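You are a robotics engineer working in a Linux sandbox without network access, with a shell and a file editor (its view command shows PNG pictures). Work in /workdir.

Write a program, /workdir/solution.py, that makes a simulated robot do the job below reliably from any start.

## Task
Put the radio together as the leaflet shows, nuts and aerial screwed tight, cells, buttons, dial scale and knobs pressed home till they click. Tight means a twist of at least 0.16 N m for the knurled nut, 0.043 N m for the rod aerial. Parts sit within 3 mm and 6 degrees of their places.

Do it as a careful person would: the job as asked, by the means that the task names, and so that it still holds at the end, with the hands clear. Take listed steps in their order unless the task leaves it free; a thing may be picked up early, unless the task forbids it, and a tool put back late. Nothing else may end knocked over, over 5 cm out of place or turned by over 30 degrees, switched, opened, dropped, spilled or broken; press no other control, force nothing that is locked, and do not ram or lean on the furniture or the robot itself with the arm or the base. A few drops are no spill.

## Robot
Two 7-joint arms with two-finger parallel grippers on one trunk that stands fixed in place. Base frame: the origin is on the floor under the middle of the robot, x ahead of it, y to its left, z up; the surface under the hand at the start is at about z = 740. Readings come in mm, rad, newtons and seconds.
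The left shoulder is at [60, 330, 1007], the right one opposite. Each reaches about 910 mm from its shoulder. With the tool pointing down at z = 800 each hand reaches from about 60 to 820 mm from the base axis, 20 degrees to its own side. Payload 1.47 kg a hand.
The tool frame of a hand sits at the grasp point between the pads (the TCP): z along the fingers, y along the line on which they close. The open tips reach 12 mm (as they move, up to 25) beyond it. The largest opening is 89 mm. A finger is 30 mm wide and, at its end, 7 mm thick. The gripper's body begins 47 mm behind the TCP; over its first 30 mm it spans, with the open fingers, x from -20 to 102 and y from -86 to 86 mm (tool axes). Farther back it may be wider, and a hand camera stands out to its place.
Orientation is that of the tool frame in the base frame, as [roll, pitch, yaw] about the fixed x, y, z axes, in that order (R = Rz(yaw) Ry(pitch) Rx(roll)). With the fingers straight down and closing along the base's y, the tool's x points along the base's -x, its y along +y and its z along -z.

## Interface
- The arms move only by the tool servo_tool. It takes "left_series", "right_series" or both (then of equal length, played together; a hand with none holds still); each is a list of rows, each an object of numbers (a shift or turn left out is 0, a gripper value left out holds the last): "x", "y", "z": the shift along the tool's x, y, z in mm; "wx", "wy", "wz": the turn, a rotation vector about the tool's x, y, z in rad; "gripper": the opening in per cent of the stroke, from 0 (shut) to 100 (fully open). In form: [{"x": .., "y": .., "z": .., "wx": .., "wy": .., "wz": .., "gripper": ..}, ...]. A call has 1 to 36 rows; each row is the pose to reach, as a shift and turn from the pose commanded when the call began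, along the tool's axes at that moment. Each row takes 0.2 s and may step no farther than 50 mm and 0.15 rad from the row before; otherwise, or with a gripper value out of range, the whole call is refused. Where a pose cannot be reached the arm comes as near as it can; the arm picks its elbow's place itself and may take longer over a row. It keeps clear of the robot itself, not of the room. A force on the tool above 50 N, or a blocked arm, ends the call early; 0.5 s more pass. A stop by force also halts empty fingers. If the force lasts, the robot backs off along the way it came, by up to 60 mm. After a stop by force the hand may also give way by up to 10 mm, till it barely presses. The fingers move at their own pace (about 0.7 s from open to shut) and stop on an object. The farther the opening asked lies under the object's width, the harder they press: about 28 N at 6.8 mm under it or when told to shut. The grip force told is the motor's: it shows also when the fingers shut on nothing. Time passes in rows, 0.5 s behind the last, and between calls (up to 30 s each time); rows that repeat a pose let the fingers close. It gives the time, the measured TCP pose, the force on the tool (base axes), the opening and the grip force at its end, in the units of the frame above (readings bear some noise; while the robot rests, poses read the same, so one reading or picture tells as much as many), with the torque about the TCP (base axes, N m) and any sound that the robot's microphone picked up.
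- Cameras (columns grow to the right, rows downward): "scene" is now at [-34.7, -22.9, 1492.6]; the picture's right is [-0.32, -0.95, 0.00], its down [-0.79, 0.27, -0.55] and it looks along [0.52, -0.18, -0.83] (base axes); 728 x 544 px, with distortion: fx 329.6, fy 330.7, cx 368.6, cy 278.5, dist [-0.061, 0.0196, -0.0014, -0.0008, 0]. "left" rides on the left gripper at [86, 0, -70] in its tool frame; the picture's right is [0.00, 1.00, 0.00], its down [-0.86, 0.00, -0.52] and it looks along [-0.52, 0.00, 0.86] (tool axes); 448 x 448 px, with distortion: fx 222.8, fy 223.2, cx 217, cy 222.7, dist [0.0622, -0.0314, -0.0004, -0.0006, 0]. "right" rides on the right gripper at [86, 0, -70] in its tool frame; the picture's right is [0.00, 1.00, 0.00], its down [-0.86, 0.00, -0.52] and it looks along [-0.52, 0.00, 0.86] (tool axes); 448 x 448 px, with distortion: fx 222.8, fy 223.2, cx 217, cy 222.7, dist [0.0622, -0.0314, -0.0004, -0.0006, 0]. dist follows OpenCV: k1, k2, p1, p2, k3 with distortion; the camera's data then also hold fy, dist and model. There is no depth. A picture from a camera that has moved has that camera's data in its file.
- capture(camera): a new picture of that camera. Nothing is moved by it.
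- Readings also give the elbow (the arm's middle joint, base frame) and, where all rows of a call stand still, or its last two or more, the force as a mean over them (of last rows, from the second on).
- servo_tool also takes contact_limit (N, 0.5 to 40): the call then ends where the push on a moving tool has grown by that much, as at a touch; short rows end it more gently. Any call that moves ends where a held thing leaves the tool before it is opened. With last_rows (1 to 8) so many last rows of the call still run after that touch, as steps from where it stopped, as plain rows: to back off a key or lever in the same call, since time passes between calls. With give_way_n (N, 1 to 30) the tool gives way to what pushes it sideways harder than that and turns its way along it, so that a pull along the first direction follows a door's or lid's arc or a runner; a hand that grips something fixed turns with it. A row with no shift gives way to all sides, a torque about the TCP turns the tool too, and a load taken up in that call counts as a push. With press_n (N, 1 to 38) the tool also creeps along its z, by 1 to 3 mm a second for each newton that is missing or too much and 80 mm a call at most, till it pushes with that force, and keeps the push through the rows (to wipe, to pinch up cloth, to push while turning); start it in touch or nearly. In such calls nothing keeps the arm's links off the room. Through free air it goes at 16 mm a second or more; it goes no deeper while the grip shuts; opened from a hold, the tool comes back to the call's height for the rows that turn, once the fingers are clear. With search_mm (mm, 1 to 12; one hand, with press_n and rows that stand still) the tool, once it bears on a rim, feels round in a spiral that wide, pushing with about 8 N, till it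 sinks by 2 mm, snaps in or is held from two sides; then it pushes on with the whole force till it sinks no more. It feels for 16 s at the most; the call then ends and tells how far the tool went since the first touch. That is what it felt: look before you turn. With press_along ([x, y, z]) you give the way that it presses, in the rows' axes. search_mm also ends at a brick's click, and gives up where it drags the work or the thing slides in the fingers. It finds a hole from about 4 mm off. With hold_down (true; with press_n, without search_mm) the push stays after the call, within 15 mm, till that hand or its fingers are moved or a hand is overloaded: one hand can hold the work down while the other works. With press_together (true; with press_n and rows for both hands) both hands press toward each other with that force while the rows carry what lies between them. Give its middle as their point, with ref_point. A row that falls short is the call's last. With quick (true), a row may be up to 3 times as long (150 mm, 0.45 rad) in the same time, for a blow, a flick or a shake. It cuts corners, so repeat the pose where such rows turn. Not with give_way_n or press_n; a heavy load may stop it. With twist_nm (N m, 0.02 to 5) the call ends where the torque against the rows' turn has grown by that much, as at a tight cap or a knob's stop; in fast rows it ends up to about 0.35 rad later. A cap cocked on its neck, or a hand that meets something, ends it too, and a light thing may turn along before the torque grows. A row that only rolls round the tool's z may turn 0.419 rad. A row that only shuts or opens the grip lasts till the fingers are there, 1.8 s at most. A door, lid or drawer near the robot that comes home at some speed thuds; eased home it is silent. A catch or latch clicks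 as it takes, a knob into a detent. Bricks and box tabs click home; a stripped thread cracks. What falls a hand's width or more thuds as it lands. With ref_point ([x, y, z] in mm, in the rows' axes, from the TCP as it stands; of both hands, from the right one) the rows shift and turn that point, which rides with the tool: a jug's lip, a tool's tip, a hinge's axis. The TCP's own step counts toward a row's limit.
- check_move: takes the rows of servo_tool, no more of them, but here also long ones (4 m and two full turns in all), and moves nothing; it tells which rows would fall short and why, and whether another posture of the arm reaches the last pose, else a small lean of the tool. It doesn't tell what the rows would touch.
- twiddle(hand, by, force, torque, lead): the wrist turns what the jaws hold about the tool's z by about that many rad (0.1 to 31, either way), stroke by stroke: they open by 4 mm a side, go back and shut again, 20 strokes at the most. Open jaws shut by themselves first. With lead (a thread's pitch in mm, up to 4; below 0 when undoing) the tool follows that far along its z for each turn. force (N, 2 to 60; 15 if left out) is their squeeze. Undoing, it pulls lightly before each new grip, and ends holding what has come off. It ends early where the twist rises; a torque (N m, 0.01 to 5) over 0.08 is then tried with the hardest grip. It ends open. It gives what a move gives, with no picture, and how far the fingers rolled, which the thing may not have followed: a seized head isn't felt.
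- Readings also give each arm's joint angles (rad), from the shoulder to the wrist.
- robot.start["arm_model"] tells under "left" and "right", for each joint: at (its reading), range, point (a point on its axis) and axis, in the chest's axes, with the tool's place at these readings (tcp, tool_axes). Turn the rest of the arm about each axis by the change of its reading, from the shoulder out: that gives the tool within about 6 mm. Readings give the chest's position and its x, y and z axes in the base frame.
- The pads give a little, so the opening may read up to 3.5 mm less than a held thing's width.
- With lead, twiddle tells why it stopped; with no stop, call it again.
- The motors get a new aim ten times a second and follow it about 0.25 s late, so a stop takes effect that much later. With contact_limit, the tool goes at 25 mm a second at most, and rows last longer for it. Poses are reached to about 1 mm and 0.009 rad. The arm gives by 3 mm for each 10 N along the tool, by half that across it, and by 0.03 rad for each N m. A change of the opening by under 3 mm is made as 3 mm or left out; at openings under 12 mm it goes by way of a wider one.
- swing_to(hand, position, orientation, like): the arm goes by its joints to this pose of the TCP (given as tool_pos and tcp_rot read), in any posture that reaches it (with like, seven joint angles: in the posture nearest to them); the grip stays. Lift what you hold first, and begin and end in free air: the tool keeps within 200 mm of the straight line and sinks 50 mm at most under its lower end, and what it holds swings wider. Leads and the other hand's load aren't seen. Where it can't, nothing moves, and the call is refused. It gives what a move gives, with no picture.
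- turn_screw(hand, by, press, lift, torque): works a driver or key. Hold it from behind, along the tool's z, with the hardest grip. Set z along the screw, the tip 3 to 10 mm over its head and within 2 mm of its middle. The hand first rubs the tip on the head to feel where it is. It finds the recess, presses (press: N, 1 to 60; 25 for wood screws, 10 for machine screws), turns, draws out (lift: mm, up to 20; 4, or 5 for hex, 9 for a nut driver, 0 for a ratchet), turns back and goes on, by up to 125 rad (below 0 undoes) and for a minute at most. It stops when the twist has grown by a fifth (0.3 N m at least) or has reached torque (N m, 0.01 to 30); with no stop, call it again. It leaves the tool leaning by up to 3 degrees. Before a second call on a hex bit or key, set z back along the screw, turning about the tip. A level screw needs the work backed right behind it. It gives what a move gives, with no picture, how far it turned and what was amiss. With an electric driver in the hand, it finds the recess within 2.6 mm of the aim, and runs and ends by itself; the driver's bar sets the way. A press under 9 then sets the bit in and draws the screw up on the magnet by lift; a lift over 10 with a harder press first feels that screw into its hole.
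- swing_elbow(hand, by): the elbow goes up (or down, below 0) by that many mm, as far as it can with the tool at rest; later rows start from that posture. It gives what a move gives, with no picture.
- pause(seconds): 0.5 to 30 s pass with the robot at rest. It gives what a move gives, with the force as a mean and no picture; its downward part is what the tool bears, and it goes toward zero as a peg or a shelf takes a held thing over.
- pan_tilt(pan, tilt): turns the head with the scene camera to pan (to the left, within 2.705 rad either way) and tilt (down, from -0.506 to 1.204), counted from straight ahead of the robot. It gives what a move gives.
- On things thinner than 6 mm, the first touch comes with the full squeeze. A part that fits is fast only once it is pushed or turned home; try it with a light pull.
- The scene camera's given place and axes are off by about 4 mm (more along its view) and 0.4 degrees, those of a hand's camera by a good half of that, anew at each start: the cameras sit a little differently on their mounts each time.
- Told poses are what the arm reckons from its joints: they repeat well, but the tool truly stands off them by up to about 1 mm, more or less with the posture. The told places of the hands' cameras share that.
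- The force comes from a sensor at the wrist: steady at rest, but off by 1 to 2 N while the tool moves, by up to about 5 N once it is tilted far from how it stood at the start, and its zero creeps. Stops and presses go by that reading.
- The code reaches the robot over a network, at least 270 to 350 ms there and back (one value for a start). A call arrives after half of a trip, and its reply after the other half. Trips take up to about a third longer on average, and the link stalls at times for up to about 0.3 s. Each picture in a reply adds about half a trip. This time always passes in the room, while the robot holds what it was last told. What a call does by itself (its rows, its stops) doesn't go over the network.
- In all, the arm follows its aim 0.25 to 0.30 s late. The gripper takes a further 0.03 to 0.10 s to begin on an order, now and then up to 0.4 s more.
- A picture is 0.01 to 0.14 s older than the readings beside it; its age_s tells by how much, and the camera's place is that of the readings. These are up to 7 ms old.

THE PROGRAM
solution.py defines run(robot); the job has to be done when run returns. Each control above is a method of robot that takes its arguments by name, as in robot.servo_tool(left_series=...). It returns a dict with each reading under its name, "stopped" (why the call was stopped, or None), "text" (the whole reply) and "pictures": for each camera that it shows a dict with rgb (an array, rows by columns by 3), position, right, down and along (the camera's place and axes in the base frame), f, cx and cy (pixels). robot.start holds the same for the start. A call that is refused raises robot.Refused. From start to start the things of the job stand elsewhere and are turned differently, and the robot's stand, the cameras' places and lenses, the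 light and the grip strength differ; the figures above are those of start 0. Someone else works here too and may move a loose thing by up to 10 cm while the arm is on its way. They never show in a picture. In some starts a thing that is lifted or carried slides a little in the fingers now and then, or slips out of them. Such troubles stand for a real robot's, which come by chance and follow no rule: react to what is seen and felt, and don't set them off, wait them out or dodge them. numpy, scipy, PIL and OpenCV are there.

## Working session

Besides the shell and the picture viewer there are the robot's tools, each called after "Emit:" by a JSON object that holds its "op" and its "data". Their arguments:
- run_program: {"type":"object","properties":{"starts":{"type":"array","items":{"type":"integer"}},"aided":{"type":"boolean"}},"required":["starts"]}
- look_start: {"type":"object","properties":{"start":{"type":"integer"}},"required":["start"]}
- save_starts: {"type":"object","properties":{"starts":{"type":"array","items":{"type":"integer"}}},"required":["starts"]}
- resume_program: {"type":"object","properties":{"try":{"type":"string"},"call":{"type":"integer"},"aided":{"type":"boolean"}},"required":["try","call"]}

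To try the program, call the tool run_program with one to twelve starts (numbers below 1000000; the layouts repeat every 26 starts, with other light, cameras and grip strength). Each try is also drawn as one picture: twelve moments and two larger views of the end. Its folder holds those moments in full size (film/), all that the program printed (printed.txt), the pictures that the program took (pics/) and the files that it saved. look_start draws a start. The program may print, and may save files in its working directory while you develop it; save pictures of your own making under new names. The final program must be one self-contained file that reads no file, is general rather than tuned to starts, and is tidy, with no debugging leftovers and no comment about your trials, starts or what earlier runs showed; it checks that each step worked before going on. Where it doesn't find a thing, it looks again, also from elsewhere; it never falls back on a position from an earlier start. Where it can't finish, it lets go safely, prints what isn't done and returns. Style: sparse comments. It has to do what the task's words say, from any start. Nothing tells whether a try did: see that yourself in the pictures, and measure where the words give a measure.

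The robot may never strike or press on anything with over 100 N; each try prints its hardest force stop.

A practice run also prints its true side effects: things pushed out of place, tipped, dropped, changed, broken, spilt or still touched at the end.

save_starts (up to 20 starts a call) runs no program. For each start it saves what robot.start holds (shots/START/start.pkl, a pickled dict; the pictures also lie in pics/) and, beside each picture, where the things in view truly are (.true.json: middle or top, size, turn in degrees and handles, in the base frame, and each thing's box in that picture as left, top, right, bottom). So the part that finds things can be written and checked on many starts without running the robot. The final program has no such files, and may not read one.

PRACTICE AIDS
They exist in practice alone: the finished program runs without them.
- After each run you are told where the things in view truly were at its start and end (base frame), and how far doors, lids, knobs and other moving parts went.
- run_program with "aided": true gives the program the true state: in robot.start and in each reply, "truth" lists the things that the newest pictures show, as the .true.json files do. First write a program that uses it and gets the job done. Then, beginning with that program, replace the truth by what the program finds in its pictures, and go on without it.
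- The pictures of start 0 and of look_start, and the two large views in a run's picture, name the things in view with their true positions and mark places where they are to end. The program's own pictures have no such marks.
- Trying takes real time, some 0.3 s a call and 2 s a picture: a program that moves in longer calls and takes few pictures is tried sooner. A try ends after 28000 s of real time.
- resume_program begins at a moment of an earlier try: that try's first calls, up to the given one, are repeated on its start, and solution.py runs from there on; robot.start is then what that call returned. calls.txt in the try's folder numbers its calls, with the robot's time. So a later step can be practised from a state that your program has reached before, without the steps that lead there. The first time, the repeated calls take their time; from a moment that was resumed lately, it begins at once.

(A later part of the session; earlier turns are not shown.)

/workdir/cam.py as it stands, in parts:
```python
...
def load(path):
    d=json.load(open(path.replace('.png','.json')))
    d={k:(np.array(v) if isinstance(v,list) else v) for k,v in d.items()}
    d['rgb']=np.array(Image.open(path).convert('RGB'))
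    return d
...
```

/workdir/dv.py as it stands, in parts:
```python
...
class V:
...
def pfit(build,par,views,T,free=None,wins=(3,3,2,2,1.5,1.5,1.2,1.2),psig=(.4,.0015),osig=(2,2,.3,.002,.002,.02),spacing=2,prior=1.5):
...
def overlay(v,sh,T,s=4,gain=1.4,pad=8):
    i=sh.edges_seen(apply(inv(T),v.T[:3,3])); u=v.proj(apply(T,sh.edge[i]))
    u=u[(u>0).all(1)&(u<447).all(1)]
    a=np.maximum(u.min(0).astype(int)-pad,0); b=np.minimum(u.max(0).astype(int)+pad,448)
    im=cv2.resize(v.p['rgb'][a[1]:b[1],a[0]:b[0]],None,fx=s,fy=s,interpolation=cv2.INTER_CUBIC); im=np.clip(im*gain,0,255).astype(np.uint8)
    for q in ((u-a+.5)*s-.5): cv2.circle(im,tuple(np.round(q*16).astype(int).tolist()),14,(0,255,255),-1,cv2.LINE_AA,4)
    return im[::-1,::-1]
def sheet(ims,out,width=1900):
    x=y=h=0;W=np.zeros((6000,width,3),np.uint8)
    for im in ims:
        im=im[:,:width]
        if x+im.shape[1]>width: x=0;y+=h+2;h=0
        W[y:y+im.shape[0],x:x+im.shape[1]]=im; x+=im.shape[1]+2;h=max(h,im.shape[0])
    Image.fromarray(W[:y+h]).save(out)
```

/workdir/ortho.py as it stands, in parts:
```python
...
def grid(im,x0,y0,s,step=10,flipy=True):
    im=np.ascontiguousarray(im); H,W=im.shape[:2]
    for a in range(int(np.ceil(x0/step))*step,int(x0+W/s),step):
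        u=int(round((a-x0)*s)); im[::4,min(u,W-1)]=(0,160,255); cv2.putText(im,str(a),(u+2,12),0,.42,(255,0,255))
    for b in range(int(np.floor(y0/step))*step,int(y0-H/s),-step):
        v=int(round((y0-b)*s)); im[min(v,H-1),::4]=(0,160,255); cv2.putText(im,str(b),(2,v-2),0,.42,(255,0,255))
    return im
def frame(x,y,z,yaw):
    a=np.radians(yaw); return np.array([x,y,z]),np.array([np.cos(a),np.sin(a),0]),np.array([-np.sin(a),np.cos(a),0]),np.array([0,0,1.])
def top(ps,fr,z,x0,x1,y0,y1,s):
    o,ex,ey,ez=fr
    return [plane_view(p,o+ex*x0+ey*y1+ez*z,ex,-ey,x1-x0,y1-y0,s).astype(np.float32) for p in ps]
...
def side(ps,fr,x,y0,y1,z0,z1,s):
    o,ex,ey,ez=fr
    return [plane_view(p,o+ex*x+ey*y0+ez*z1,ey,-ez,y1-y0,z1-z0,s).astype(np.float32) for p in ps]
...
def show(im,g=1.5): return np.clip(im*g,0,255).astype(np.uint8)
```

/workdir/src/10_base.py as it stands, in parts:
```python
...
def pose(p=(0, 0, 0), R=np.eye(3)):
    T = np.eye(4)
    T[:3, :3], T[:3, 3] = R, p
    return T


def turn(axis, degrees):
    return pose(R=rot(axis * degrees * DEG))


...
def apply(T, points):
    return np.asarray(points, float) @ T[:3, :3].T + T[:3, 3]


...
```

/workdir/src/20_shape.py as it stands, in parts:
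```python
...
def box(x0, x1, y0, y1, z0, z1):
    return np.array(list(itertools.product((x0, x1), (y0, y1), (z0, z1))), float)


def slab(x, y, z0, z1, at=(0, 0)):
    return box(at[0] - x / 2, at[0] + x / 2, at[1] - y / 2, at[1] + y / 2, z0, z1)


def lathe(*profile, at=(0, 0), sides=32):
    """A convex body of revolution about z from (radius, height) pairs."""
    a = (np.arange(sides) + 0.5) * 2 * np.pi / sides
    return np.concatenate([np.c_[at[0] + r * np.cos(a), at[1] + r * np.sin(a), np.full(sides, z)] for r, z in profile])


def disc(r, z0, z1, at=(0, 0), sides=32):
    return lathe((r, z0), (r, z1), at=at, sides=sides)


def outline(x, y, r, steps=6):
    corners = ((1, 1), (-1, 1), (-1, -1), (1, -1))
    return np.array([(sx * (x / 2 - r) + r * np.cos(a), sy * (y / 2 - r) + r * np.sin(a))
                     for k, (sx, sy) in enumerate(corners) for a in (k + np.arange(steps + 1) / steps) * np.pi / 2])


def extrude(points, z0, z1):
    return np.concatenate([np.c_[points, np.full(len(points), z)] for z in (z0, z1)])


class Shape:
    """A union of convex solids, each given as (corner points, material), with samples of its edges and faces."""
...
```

View /workdir/tmp/a.png

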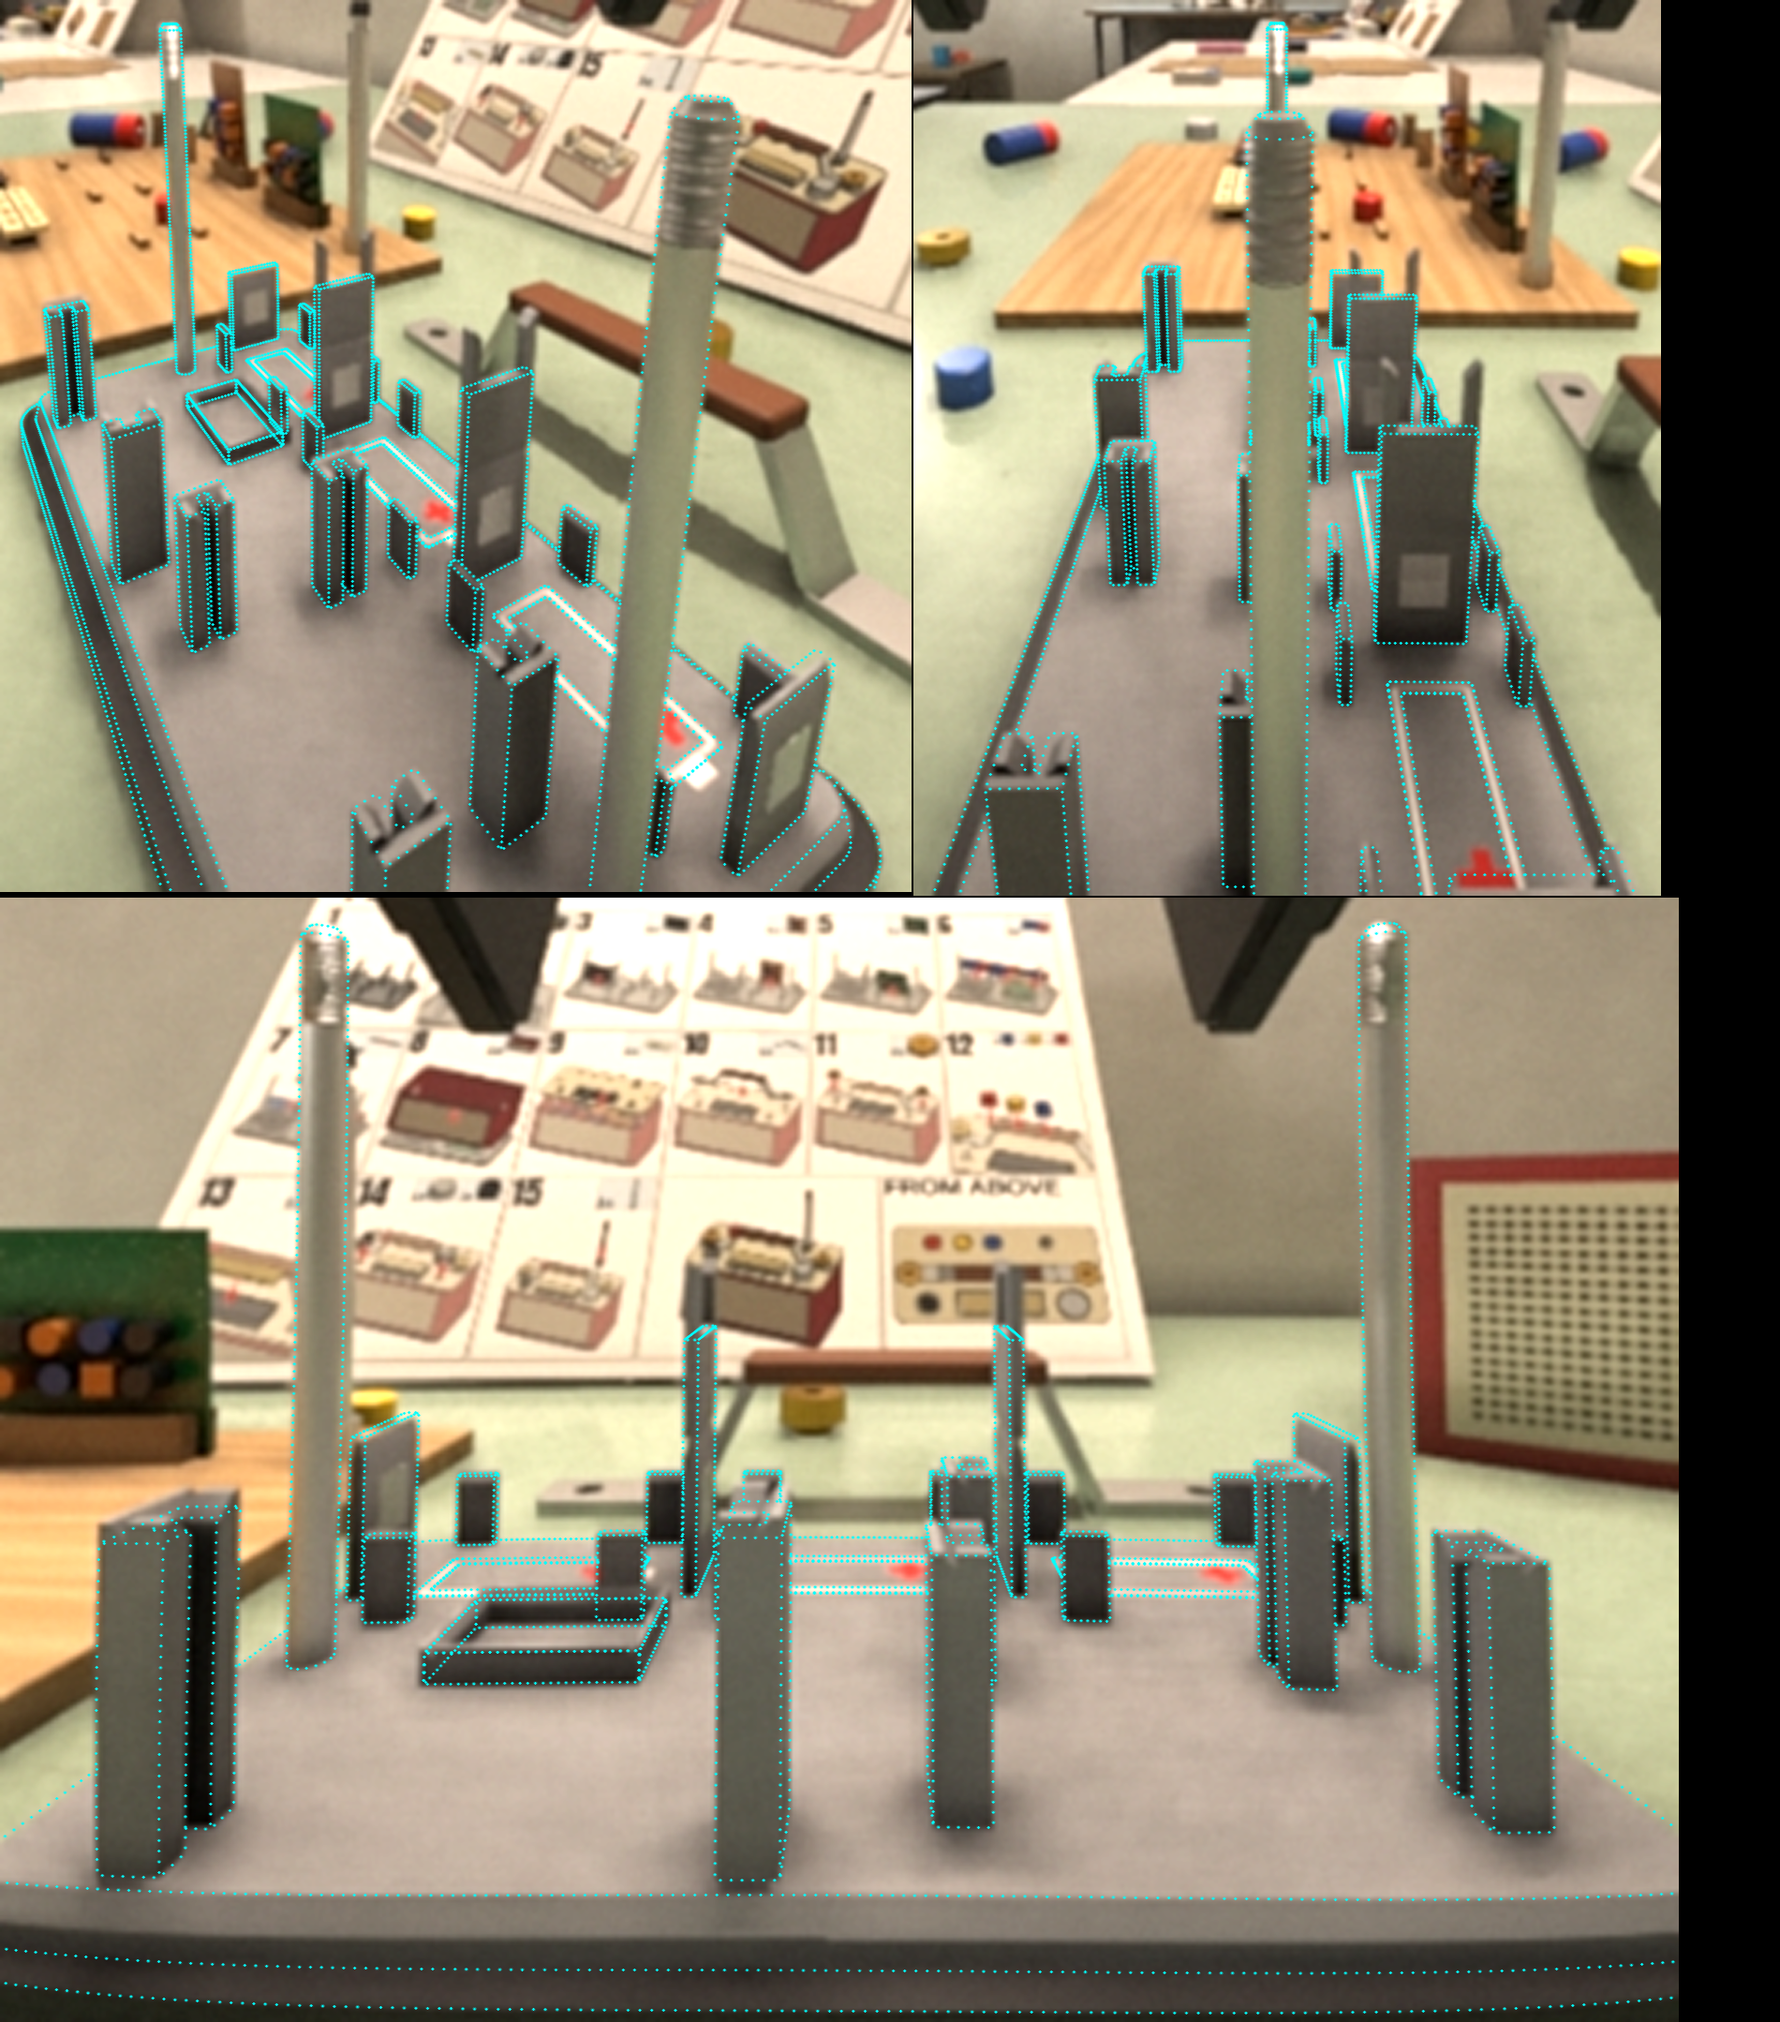

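```bash
cd /workdir; cat > f2.py <<'E'
from dv import *
import f1
from ortho import *
B=f1.B
par,T,VT=pickle.load(open('tmp/ch.pkl','rb'))
vs={k:V(B[k]) for k in VT}
for k in vs: vs[k].T=VT[k]
def b2(p):
    g=type('P',(),p); S=[]
    for s in (-1,1):
        S.append((box(g.tx+s*g.tw/2,g.tx+s*(g.tw/2-g.tt),g.ty-g.td/2,g.ty+g.td/2,11,g.tz),'grey'))
        S.append((box(g.tx-g.tw/2+g.tt,g.tx+g.tw/2-g.tt,g.ty+s*g.td/2,g.ty+s*(g.td/2-g.tt),11,g.tz),'grey'))
        for t in (-1,1): S.append((box(s*26.5-1.1,s*26.5+1.1,g.fy+t*g.fi,g.fy+t*g.fo,g.f0,g.f1),'grey'))
    return S
p2,_=pfit(b2,dict(tx=-42,ty=1,tw=28.5,td=17.5,tz=15,tt=1.6,fy=25,fi=5.5,fo=8,f0=51.6,f1=63),list(vs.values()),T,free='tx ty tw td tz fy fi fo f1'.split(),psig=(.01,.00001),osig=(.01,)*3+(1e-5,)*3,wins=(2,2,1.5,1.2,1,1))
def pp(v):
    p=dict(v.p); p['position']=v.T[:3,3]; p['right'],p['down'],p['along']=v.T[:3,:3].T; return p
fr=(T[:3,3],*T[:3,:3].T)
ims=[grid(show(side([pp(vs['071'])],fr,26.5,5,45,35,72,12)[0],1.7),5,72,12,5),
 grid(show(np.median(top([pp(vs[k]) for k in ('011','017','023','029','035','041','047','095','118')],fr,15,-62,-22,-15,17,12),0),2),-62,17,12,5)]
# panel
def b3(p):
    g=type('P',(),p)
    S=[(extrude(outline(g.bx,g.by,g.br),g.z0,g.z1),'cream'),(slab(g.hw,g.hd,g.z1,g.hz,(g.hx,g.hy)),'dark')]
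    for k,c in enumerate(('red','yellow','blue')):
        at=(g.b0+k*g.bp,g.bY); S+=[(slab(g.q,g.q,g.z1,g.z1+.1,at),c),(lathe((g.r,g.z1),(g.r,g.bz-1.5),(g.r-1,g.bz),at=at,sides=16),'dark')]
    for s,kx in ((-1,g.k0),(1,g.k1)):
        S+=[(disc(g.hr,g.z1,g.z1+.1,(s*g.sx,0),16),'dark'),(disc(g.kd,g.z1,g.z1+g.kh,(kx,g.ky),24),'steel'),(lathe((g.kr,g.z1),(g.kr,g.kz-1.5),(g.kr-1,g.kz),at=(kx,g.ky),sides=16),'steel')]
    S+=[(disc(g.ad,g.z1,g.z1+g.ah,(g.ax,g.ay),24),'steel'),(lathe((g.ar,g.z1),(g.ar,g.az-1.5),(g.ar-1,g.az),at=(g.ax,g.ay),sides=16),'steel')]
    return S
pv={k:V(B[k]) for k in ('124','130','136','141','147','153','158','172')}
Tp=pose((489,-553,740))@turn(Z,86)
fr=frame(489,-553,740,86)
ims.append(grid(show(np.median(top([B[k] for k in ('124','130','136','141')],fr,8,-95,95,-50,50,6),0),1.1),-95,50,6))
p3,Tp=pfit(b3,dict(bx=178,by=92,br=10,z0=4,z1=8,hw=73,hd=23,hz=21,hx=-1,hy=-28,b0=-56,bp=24,bY=29,q=18,r=2,bz=16,k0=-62,k1=62,ky=-28,hr=3.4,sx=75,kd=6,kh=1,kr=3,kz=18,ad=7,ah=1,ax=48,ay=29,ar=2,az=17),list(pv.values()),Tp,wins=(6,5,4,4,3,3,2,2,1.5,1.5,1.2),prior=3)
sh=Shape(b3(p3),1)
ims+=[overlay(pv[k],sh,Tp,2,1) for k in ('153','158','130')]
sheet(ims,'tmp/a.png')
E
time python3 f2.py
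```

```text
res 0.413 2854 T [ 555.65 -285.93  740.24] [ -0.07  -0.01 -90.04]
tx=-41.87, ty=1.33, tw=27.81, td=16.70, tz=14.66, fy=24.89, fi=5.44, fo=7.99, f1=63.56
res 0.16 4551 T [ 489.38 -552.8   740.04] [ 0.01  0.03 86.1 ]
bx=178.10?, by=92.01, br=10.35, z0=5.04?, z1=9.10?, hw=73.19, hd=23.35, hz=19.60?, hx=-0.04, hy=-28.15, b0=-52.16, bp=21.02, bY=28.76, q=15.86, r=1.38, bz=17.62?, k0=-60.08, k1=59.95, ky=-28.08, hr=3.19, sx=74.93, kd=5.63, kh=0.08, kr=2.90, kz=19.96?, ad=7.43, ah=1.29, ax=47.91, ay=29.17, ar=2.36, az=16.20?
real	0m4.041s
user	0m5.702s
sys	0m0.413s
```

View /workdir/tmp/a.png

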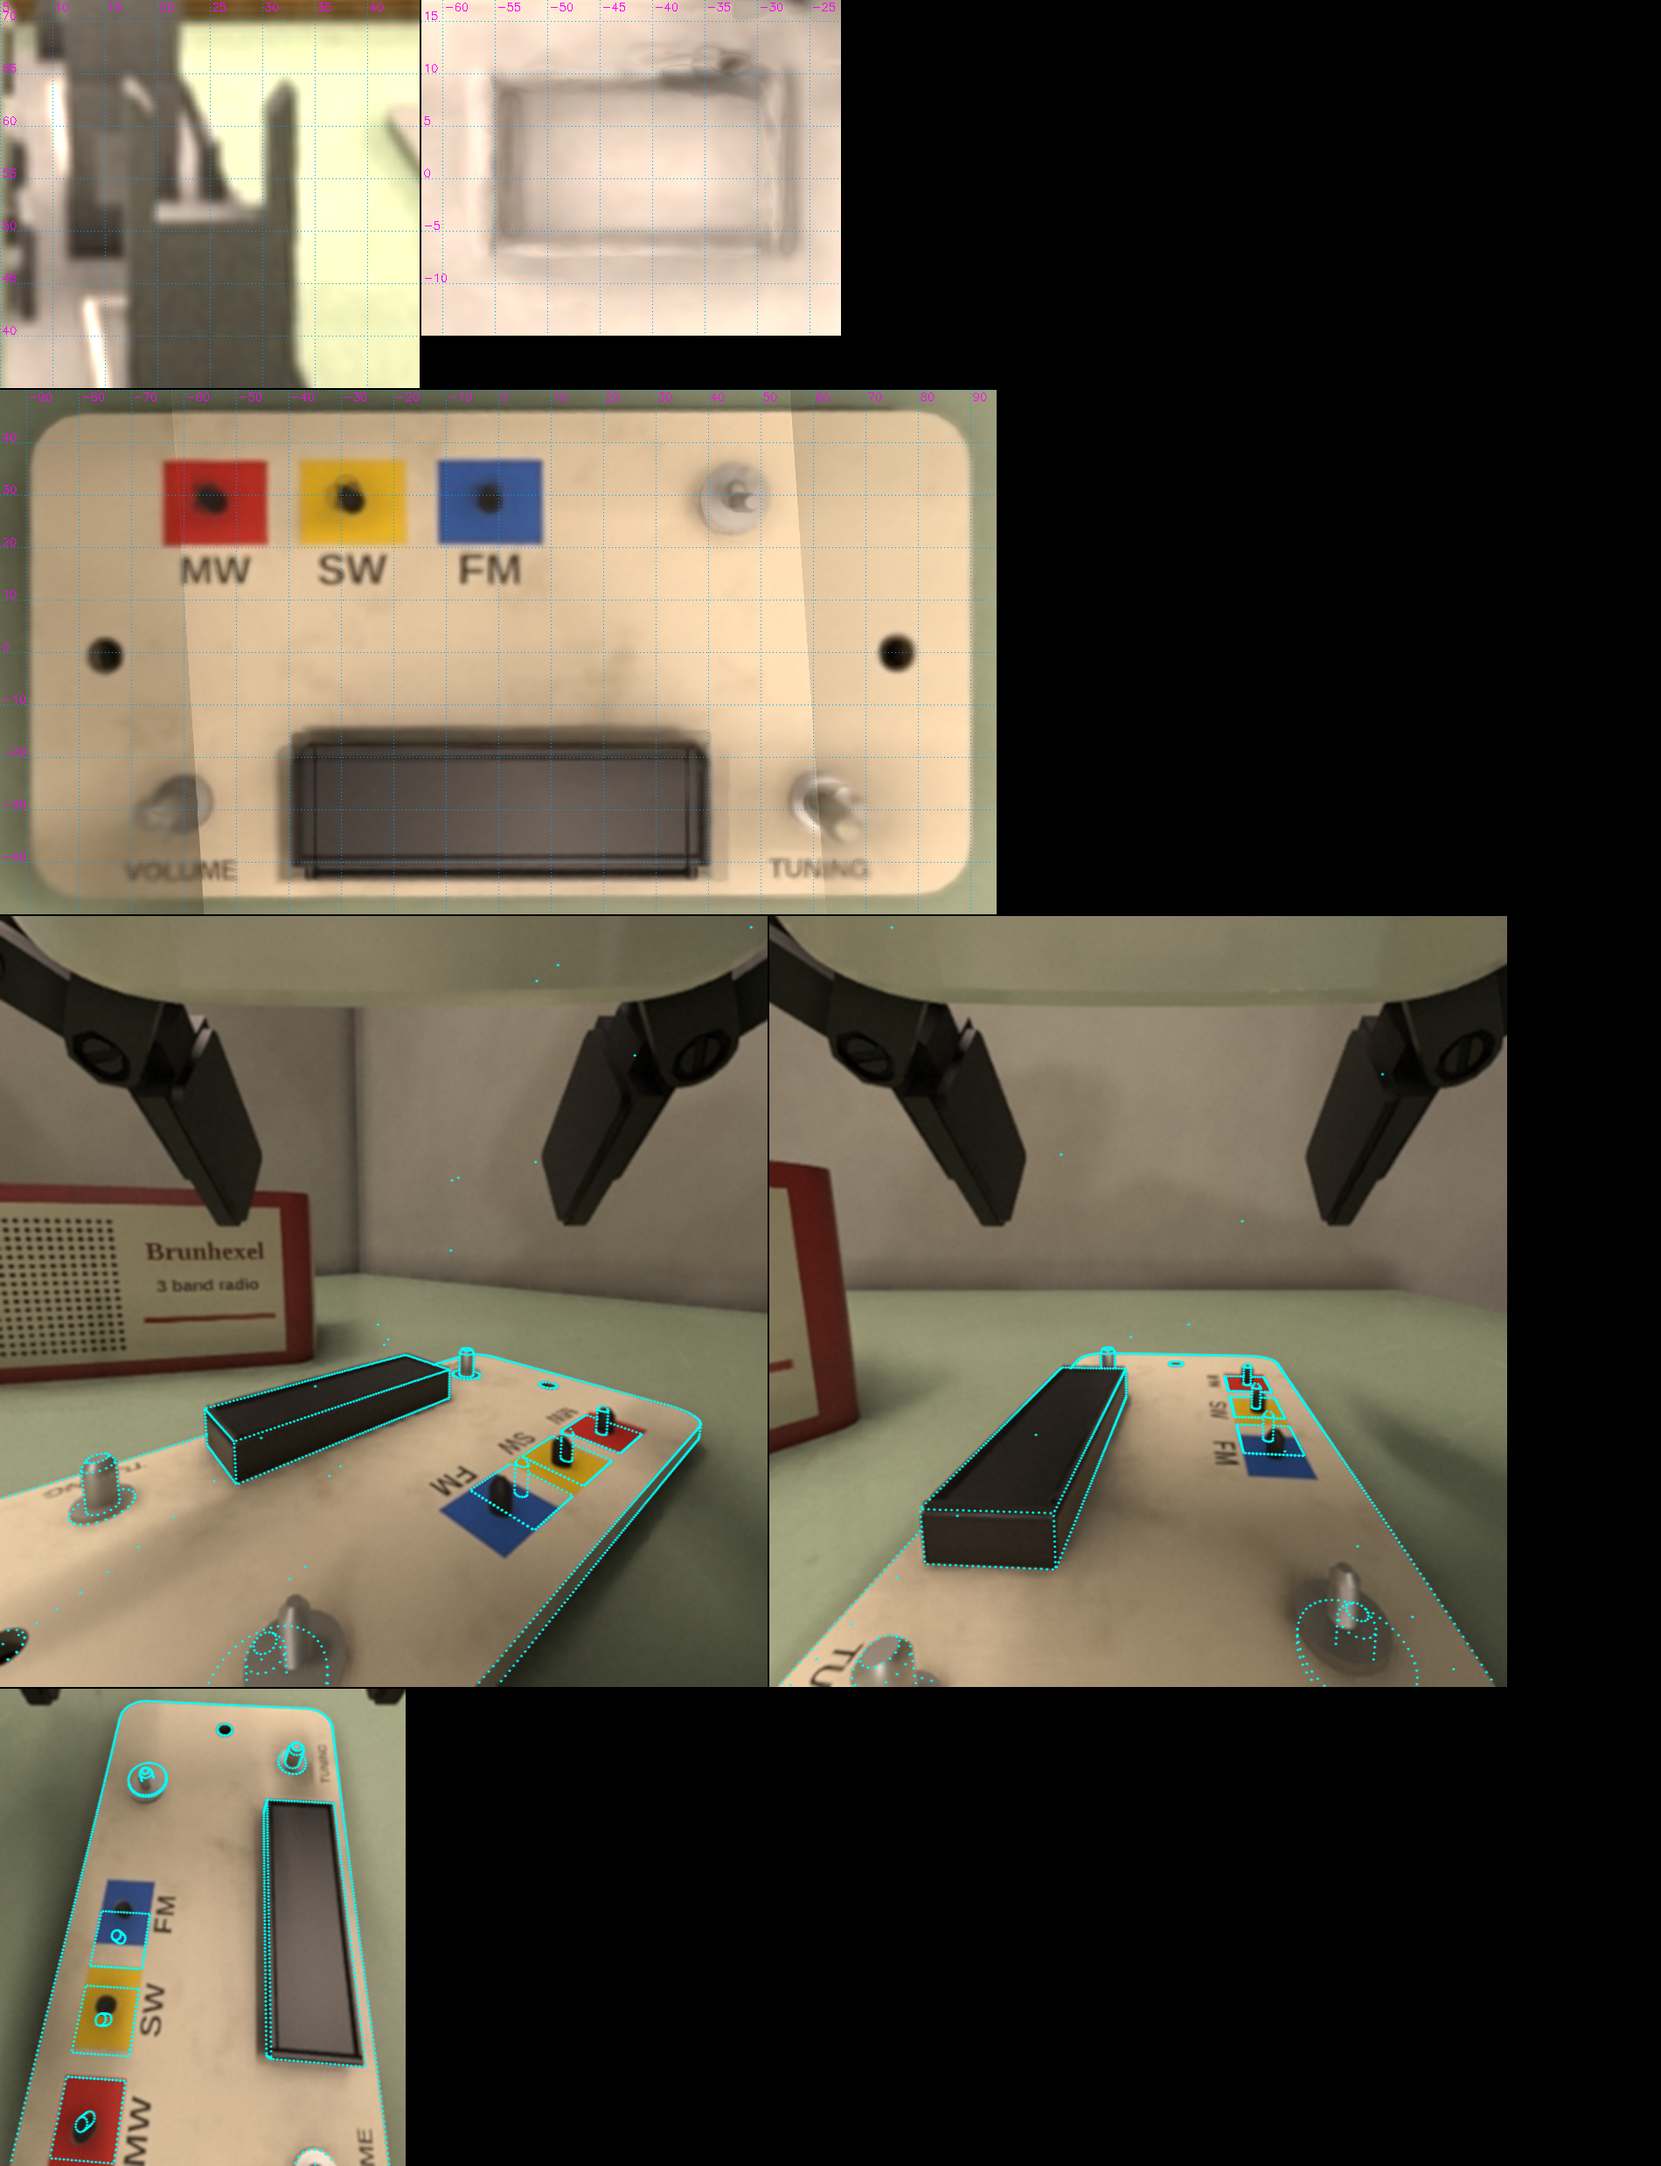

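```bash
cd /workdir; cat > f3.py <<'E'
from dv import *
B=pickle.load(open('tmp/ba_006_start0.pkl','rb')); L=pickle.load(open('tmp/ba_007_start0.pkl','rb'))
G=lambda p:type('P',(),p)
ims=[]
def go(name,b,par,views,T,show,s=3,wins=(6,5,4,4,3,3,2,2,1.5,1.5,1.2),gain=1.2,**k):
    print(name); vs=[V(p) for p in views]
    p,T=pfit(b,par,vs,T,wins=wins,prior=3,spacing=1,**k); sh=Shape(b(p),1.3)
    for i in show: ims.append(overlay(vs[i],sh,T,s,gain,5))
def b3(p):
    g=G(p)
    S=[(extrude(outline(g.bx,g.by,g.br),g.z0,g.z1),'cream'),(slab(g.hw,g.hd,g.z1,g.hz,(g.hx,g.hy)),'dark')]
    for k,c in enumerate(('red','yellow','blue')):
        at=(g.b0+k*g.bp,g.bY); S+=[(slab(g.q,g.q2,g.z1,g.z1+.1,at),c),(lathe((g.r,g.z1),(g.r,g.bz-1.5),(g.r-1,g.bz),at=at,sides=16),'dark')]
    for s,kx in ((-1,g.k0),(1,g.k1)):
        S+=[(disc(g.hr,g.z1,g.z1+.1,(s*g.sx,0),16),'dark'),(disc(g.kd,g.z1,g.z1+.6,(kx,g.ky),24),'steel'),(lathe((g.kr,g.z1),(g.kr,g.kz-1.5),(g.kr-1,g.kz),at=(kx,g.ky),sides=16),'steel')]
    S+=[(disc(g.ad,g.z1,g.z1+g.ah,(g.ax,g.ay),24),'steel'),(lathe((g.ar,g.z1),(g.ar,g.az-1.5),(g.ar-1,g.az),at=(g.ax,g.ay),sides=16),'steel')]
    return S
go('panel',b3,dict(bx=178,by=92,br=10,z0=5,z1=9,hw=73,hd=23,hz=20,hx=0,hy=-28,b0=-54,bp=26,bY=29,q=20,q2=16,r=2,bz=17,k0=-60,k1=60,ky=-28,hr=3.2,sx=75,kd=5.6,kr=3,kz=19,ad=7,ah=1,ax=45,ay=29,ar=2,az=18),[B[k] for k in ('124','130','136','141','147','153','158','172')],pose((489,-553,740))@turn(Z,86),[],wins=(3,3,2,2,1.5,1.5,1.2))
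def handle(p):
    g=G(p); S=[(slab(g.gw,g.gd,g.g0,g.g1),'brown')]
    for s in (-1,1):
        S+=[(extrude(outline(g.x1-g.x0,g.d,2,3)+[s*(g.x1+g.x0)/2,0],0,g.t),'steel'),(disc(g.hr,g.t,g.t+.1,(s*g.hx,0),16),'dark')]
        S+=[(np.array([(s*x,y,z) for x,z in ((g.x0,0),(g.x0+2,g.t),(g.x2+2,g.g0+1),(g.x2,g.g0+1)) for y in (-g.d/2,g.d/2)]),'steel')]
    return S
go('handle',handle,dict(gw=72,gd=16,g0=30,g1=37,x0=47,x1=86,d=16,t=3,hr=3.3,hx=75,x2=35),[B[k] for k in ('011','017','023','029','065','071','077','083','183','189','118')],pose((645,-295,740))@turn(Z,-90),[4,8],2,wins=(4,4,3,3,2,2,1.5,1.2))
def cab(p):
    g=G(p); o=outline(g.x,g.y,g.r); i=outline(g.x-2*g.t,g.y-2*g.t,g.r-g.t)
    return [(extrude(np.array([o[k-1],o[k],i[k],i[k-1]]),0,g.h),'maroon') for k in range(len(o))]+[(box(g.a0,g.a1,-g.y/2-.3,-g.y/2,g.c0,g.c1),'olive')]
go('cab',cab,dict(x=178,y=92,r=10,t=3.5,h=88,a0=-76,a1=76,c0=8,c1=78),[B[k] for k in ('166','172','178')],pose((678,-629,740))@turn(Z,-123),[],2)
go('cab0',cab,dict(x=178,y=92,r=10,t=3.5,h=88,a0=-76,a1=76,c0=8,c1=78),[B[k] for k in ('011','029','053','077','083','153','147')],pose((683,-544,740))@turn(Z,-123),[4],2)
def sp(p):
    g=G(p); return [(slab(g.w,g.w,0,g.t),'steel'),(lathe((g.r0,g.t),(g.r1,g.z1)),'steel'),(disc(g.r2,g.z1,g.z2),'dark')]
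go('speaker',sp,dict(w=58,t=2.5,r0=20,r1=11,z1=12,r2=11.5,z2=20.5),[L[k] for k in ('006','012','019')]+[B['023']],pose((278,-59,740))@turn(Z,-140),[1,2],2)
def cell(p):
    g=G(p); R=turn(Y,90); return [(apply(pose((0,0,12.5))@R,a),c) for a,c in ((disc(g.r,-24.5,g.x1),'blue'),(disc(g.r+.02,g.x1,g.x2),'red'),(disc(g.r2,g.x2,g.x3,sides=16),'steel'))]
go('cell',cell,dict(r=12.5,x1=11,x2=23,x3=24.5,r2=3.2),[L[k] for k in ('025','032','038')],pose((421,53,740))@turn(Z,125),[1,2])
def knob(p):
    g=G(p); return [(disc(g.r,0,g.z1),'light'),(lathe((g.r1,g.z1),(g.r1,g.z2),(g.r2,g.z3)),'light')]
go('tuning',knob,dict(r=14,z1=9,r1=13.7,z2=14,r2=12,z3=15.5),[L[k] for k in ('044','051')],pose((494,176,740)),[0,1])
go('volume',knob,dict(r=11,z1=9,r1=10.7,z2=14,r2=9,z3=15.5),[B[k] for k in ('023','065','071','029','017','189')],pose((458,-291,740)),[1,2],gain=2.5)
def nut(p):
    g=G(p); return [(disc(g.r0,0,g.z1,sides=16),'brass'),(disc(g.r,g.z1,g.z2),'brass'),(disc(g.h,g.z2,g.z2+.1,sides=16),'dark')]
go('nut',nut,dict(r0=6,z1=3,r=11,z2=13,h=3),[L[k] for k in ('057','063','012','038')],pose((405,-104,740)),[0,1,2])
def but(p):
    g=G(p); return [(lathe((g.r,0),(g.r,g.z1),(g.r2,g.z2)),'blue')]
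go('button',but,dict(r=8,z1=12,r2=7,z2=13),[B[k] for k in ('017','023','059','065','071','189')],pose((460,-216,740)),[2,3])
def dial(p):
    g=G(p); return [(slab(g.w,g.d,g.z0,g.z1),'cream'),(slab(g.a,g.b,8,g.z0),'dark'),(slab(g.w,g.l,g.z1,g.z1+.1),'dark'),(box(g.x0,g.x1,-7.5,7.5,g.z1,g.z1+.15),'red')]
go('dial',dial,dict(w=68,d=18,z0=16,z1=19.5,a=46,b=10,l=1,x0=6.5,x1=7.7),[L[k] for k in ('070','076','082')],pose((534,-41,740))@turn(Z,-90),[1,2],2,wins=(3,3,2,2,1.5,1.2))
def rod(p):
    g=G(p); return [(apply(pose((0,0,14.5))@turn(Y,90),a),c) for a,c in ((disc(g.r,-g.l,g.l,sides=24),'dark'),(disc(g.r2,-g.l2,g.l2,sides=24),'copper'))]
go('rod',rod,dict(r=5,l=50,r2=6.3,l2=23),[L[k] for k in ('088','094','051','032')],pose((534,65,740))@turn(Z,-90),[1],2)
def tr(p):
    g=G(p); return [(slab(g.w,g.d,-g.h/2,g.h/2),'grey'),(box(-g.a,g.a,-g.d/2-.2,g.d/2+.2,g.z0,g.z1),'yellow')]
go('transformer',tr,dict(w=24,d=13,h=22,a=6,z0=-5,z1=5),[L[k] for k in ('102','108','114')],pose((701,112,755))@turn(Z,-24)@turn(Y,24),[0,1,2],osig=(2,2,2,.1,.1,.1),gain=1.6)
def bd(p):
    g=G(p); return [(slab(g.w,1.6,0,g.h),'green')]
go('amp',bd,dict(w=44,h=70),[L[k] for k in ('120','126','135')],pose((657,-13,748))@turn(Z,-90)@turn(X,3),[0,1],osig=(3,2,.3,.01,.05,.02),s=2.5)
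go('tuner',bd,dict(w=56,h=60),[L[k] for k in ('135','141','126')],pose((657,-89,748))@turn(Z,-90)@turn(X,2),[0,1],osig=(3,2,.3,.01,.05,.02),s=2.5)
def ae(p):
    g=G(p); return [(disc(g.r0,0,g.z0,sides=16),'steel'),(disc(g.r1,g.z0,g.z1,sides=16),'steel'),(disc(g.r2,g.z1,g.z2,sides=16),'steel'),(lathe((g.r3,g.z2),(g.r3,g.z3-2),(g.r3-1,g.z3),sides=16),'dark')]
go('aerial',ae,dict(r0=6.5,z0=12,r1=4.5,z1=96,r2=3.3,z2=102,r3=4.3,z3=109),[L[k] for k in ('146','141','135')]+[B[k] for k in ('011','017','059','065','189')],pose((658,-149,748)),[0,4],osig=(2,2,.3,.02,.02,.02),s=2.5)
sheet(ims,'tmp/a.png',1700)
E
time python3 f3.py
```

```text
panel
res 0.156 9922 T [ 489.34 -552.89  740.01] [ 0.02  0.02 86.11]
bx=177.87?, by=91.94, br=10.44, z0=5.18?, z1=9.22?, hw=73.27, hd=23.28, hz=19.58?, hx=0.12, hy=-28.15, b0=-53.86, bp=26.00, bY=28.75, q=19.62, q2=15.85, r=2.25, bz=15.88?, k0=-59.90, k1=60.11, ky=-28.04, hr=3.21, sx=74.79, kd=5.60, kr=2.97, kz=19.97?, ad=6.60, ah=0.03, ax=44.03, ay=28.88, ar=1.97, az=19.14?
handle
res 0.168 6653 T [ 645.09 -294.75  740.05] [ -0.11   0.07 -90.03]
gw=73.57, gd=15.04, g0=30.96, g1=35.98, x0=47.63, x1=86.01, d=16.35, t=3.74, hr=3.11, hx=74.93, x2=33.25
cab
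res 0.119 3683 T [ 677.42 -628.87  740.39] [  -0.11    0.25 -122.98]
x=177.35?, y=90.68?, r=0.09, t=3.39, h=88.82, a0=-76.33, a1=76.00?, c0=7.50, c1=80.39
cab0
res 0.151 19345 T [ 681.08 -543.23  739.22] [  -0.1    -0.1  -124.16]
x=175.41, y=79.84?, r=0.06, t=4.23, h=88.86, a0=-72.66, a1=73.97, c0=7.15, c1=81.01
speaker
res 0.242 1891 T [277.2  -59.54 739.63] [  -0.09   -0.11 -140.4 ]
w=57.74, t=4.01, r0=21.88, r1=12.88?, z1=13.74?, r2=12.97, z2=21.65
cell
res 0.178 647 T [420.4   51.63 740.11] [ -0.01   0.   124.76]
r=12.78, x1=11.00?, x2=22.40?, x3=24.54?, r2=3.59
tuning
res 0.222 411 T [494.72 174.65 739.99] [-0.01 -0.   -0.03]
r=14.31, z1=9.22, r1=13.34, z2=14.00?, r2=13.78, z3=13.87
volume
res 0.17 1079 T [ 457.83 -290.72  740.08] [-0.01 -0.02  0.01]
r=10.56, z1=0.05, r1=10.48, z2=13.66, r2=8.98, z3=15.24
nut
res 0.195 502 T [ 405.   -105.37  740.04] [-0.    0.   -0.01]
r0=5.23?, z1=4.18?, r=10.96, z2=13.24?, h=3.28
button
res 0.146 549 T [ 460.1  -215.9   740.03] [ 0.   -0.   -0.01]
r=7.63, z1=12.00?, r2=7.84, z2=11.97
dial
res 0.124 1444 T [533.35 -41.74 740.03] [ -0.03  -0.12 -90.12]
w=68.03, d=18.10, z0=16.66, z1=20.28, a=46.13?, b=9.86?, l=1.49, x0=5.74, x1=6.72
rod
res 0.156 990 T [533.23  64.32 740.09] [ -0.02  -0.03 -89.94]
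r=5.00, l=50.09, r2=6.42, l2=23.16
transformer
res 0.137 553 T [700.87 110.74 755.3 ] [  5.23  23.44 -23.83]
w=23.83, d=12.81, h=22.02, a=6.37, z0=-4.79, z1=7.04
amp
res 0.38 725 T [655.   -14.18 747.69] [ -1.7    0.78 -90.29]
w=43.82, h=70.18
tuner
res 0.303 840 T [657.56 -89.51 747.84] [  1.    -1.01 -90.3 ]
w=55.23, h=60.99?
aerial
res 0.196 2240 T [ 657.18 -149.98  748.23] [-0.04  0.07  0.28]
r0=6.47, z0=10.17, r1=4.47, z1=96.26, r2=2.95, z2=102.31, r3=4.14, z3=109.07?
real	0m14.900s
user	0m23.431s
sys	0m1.089s
```

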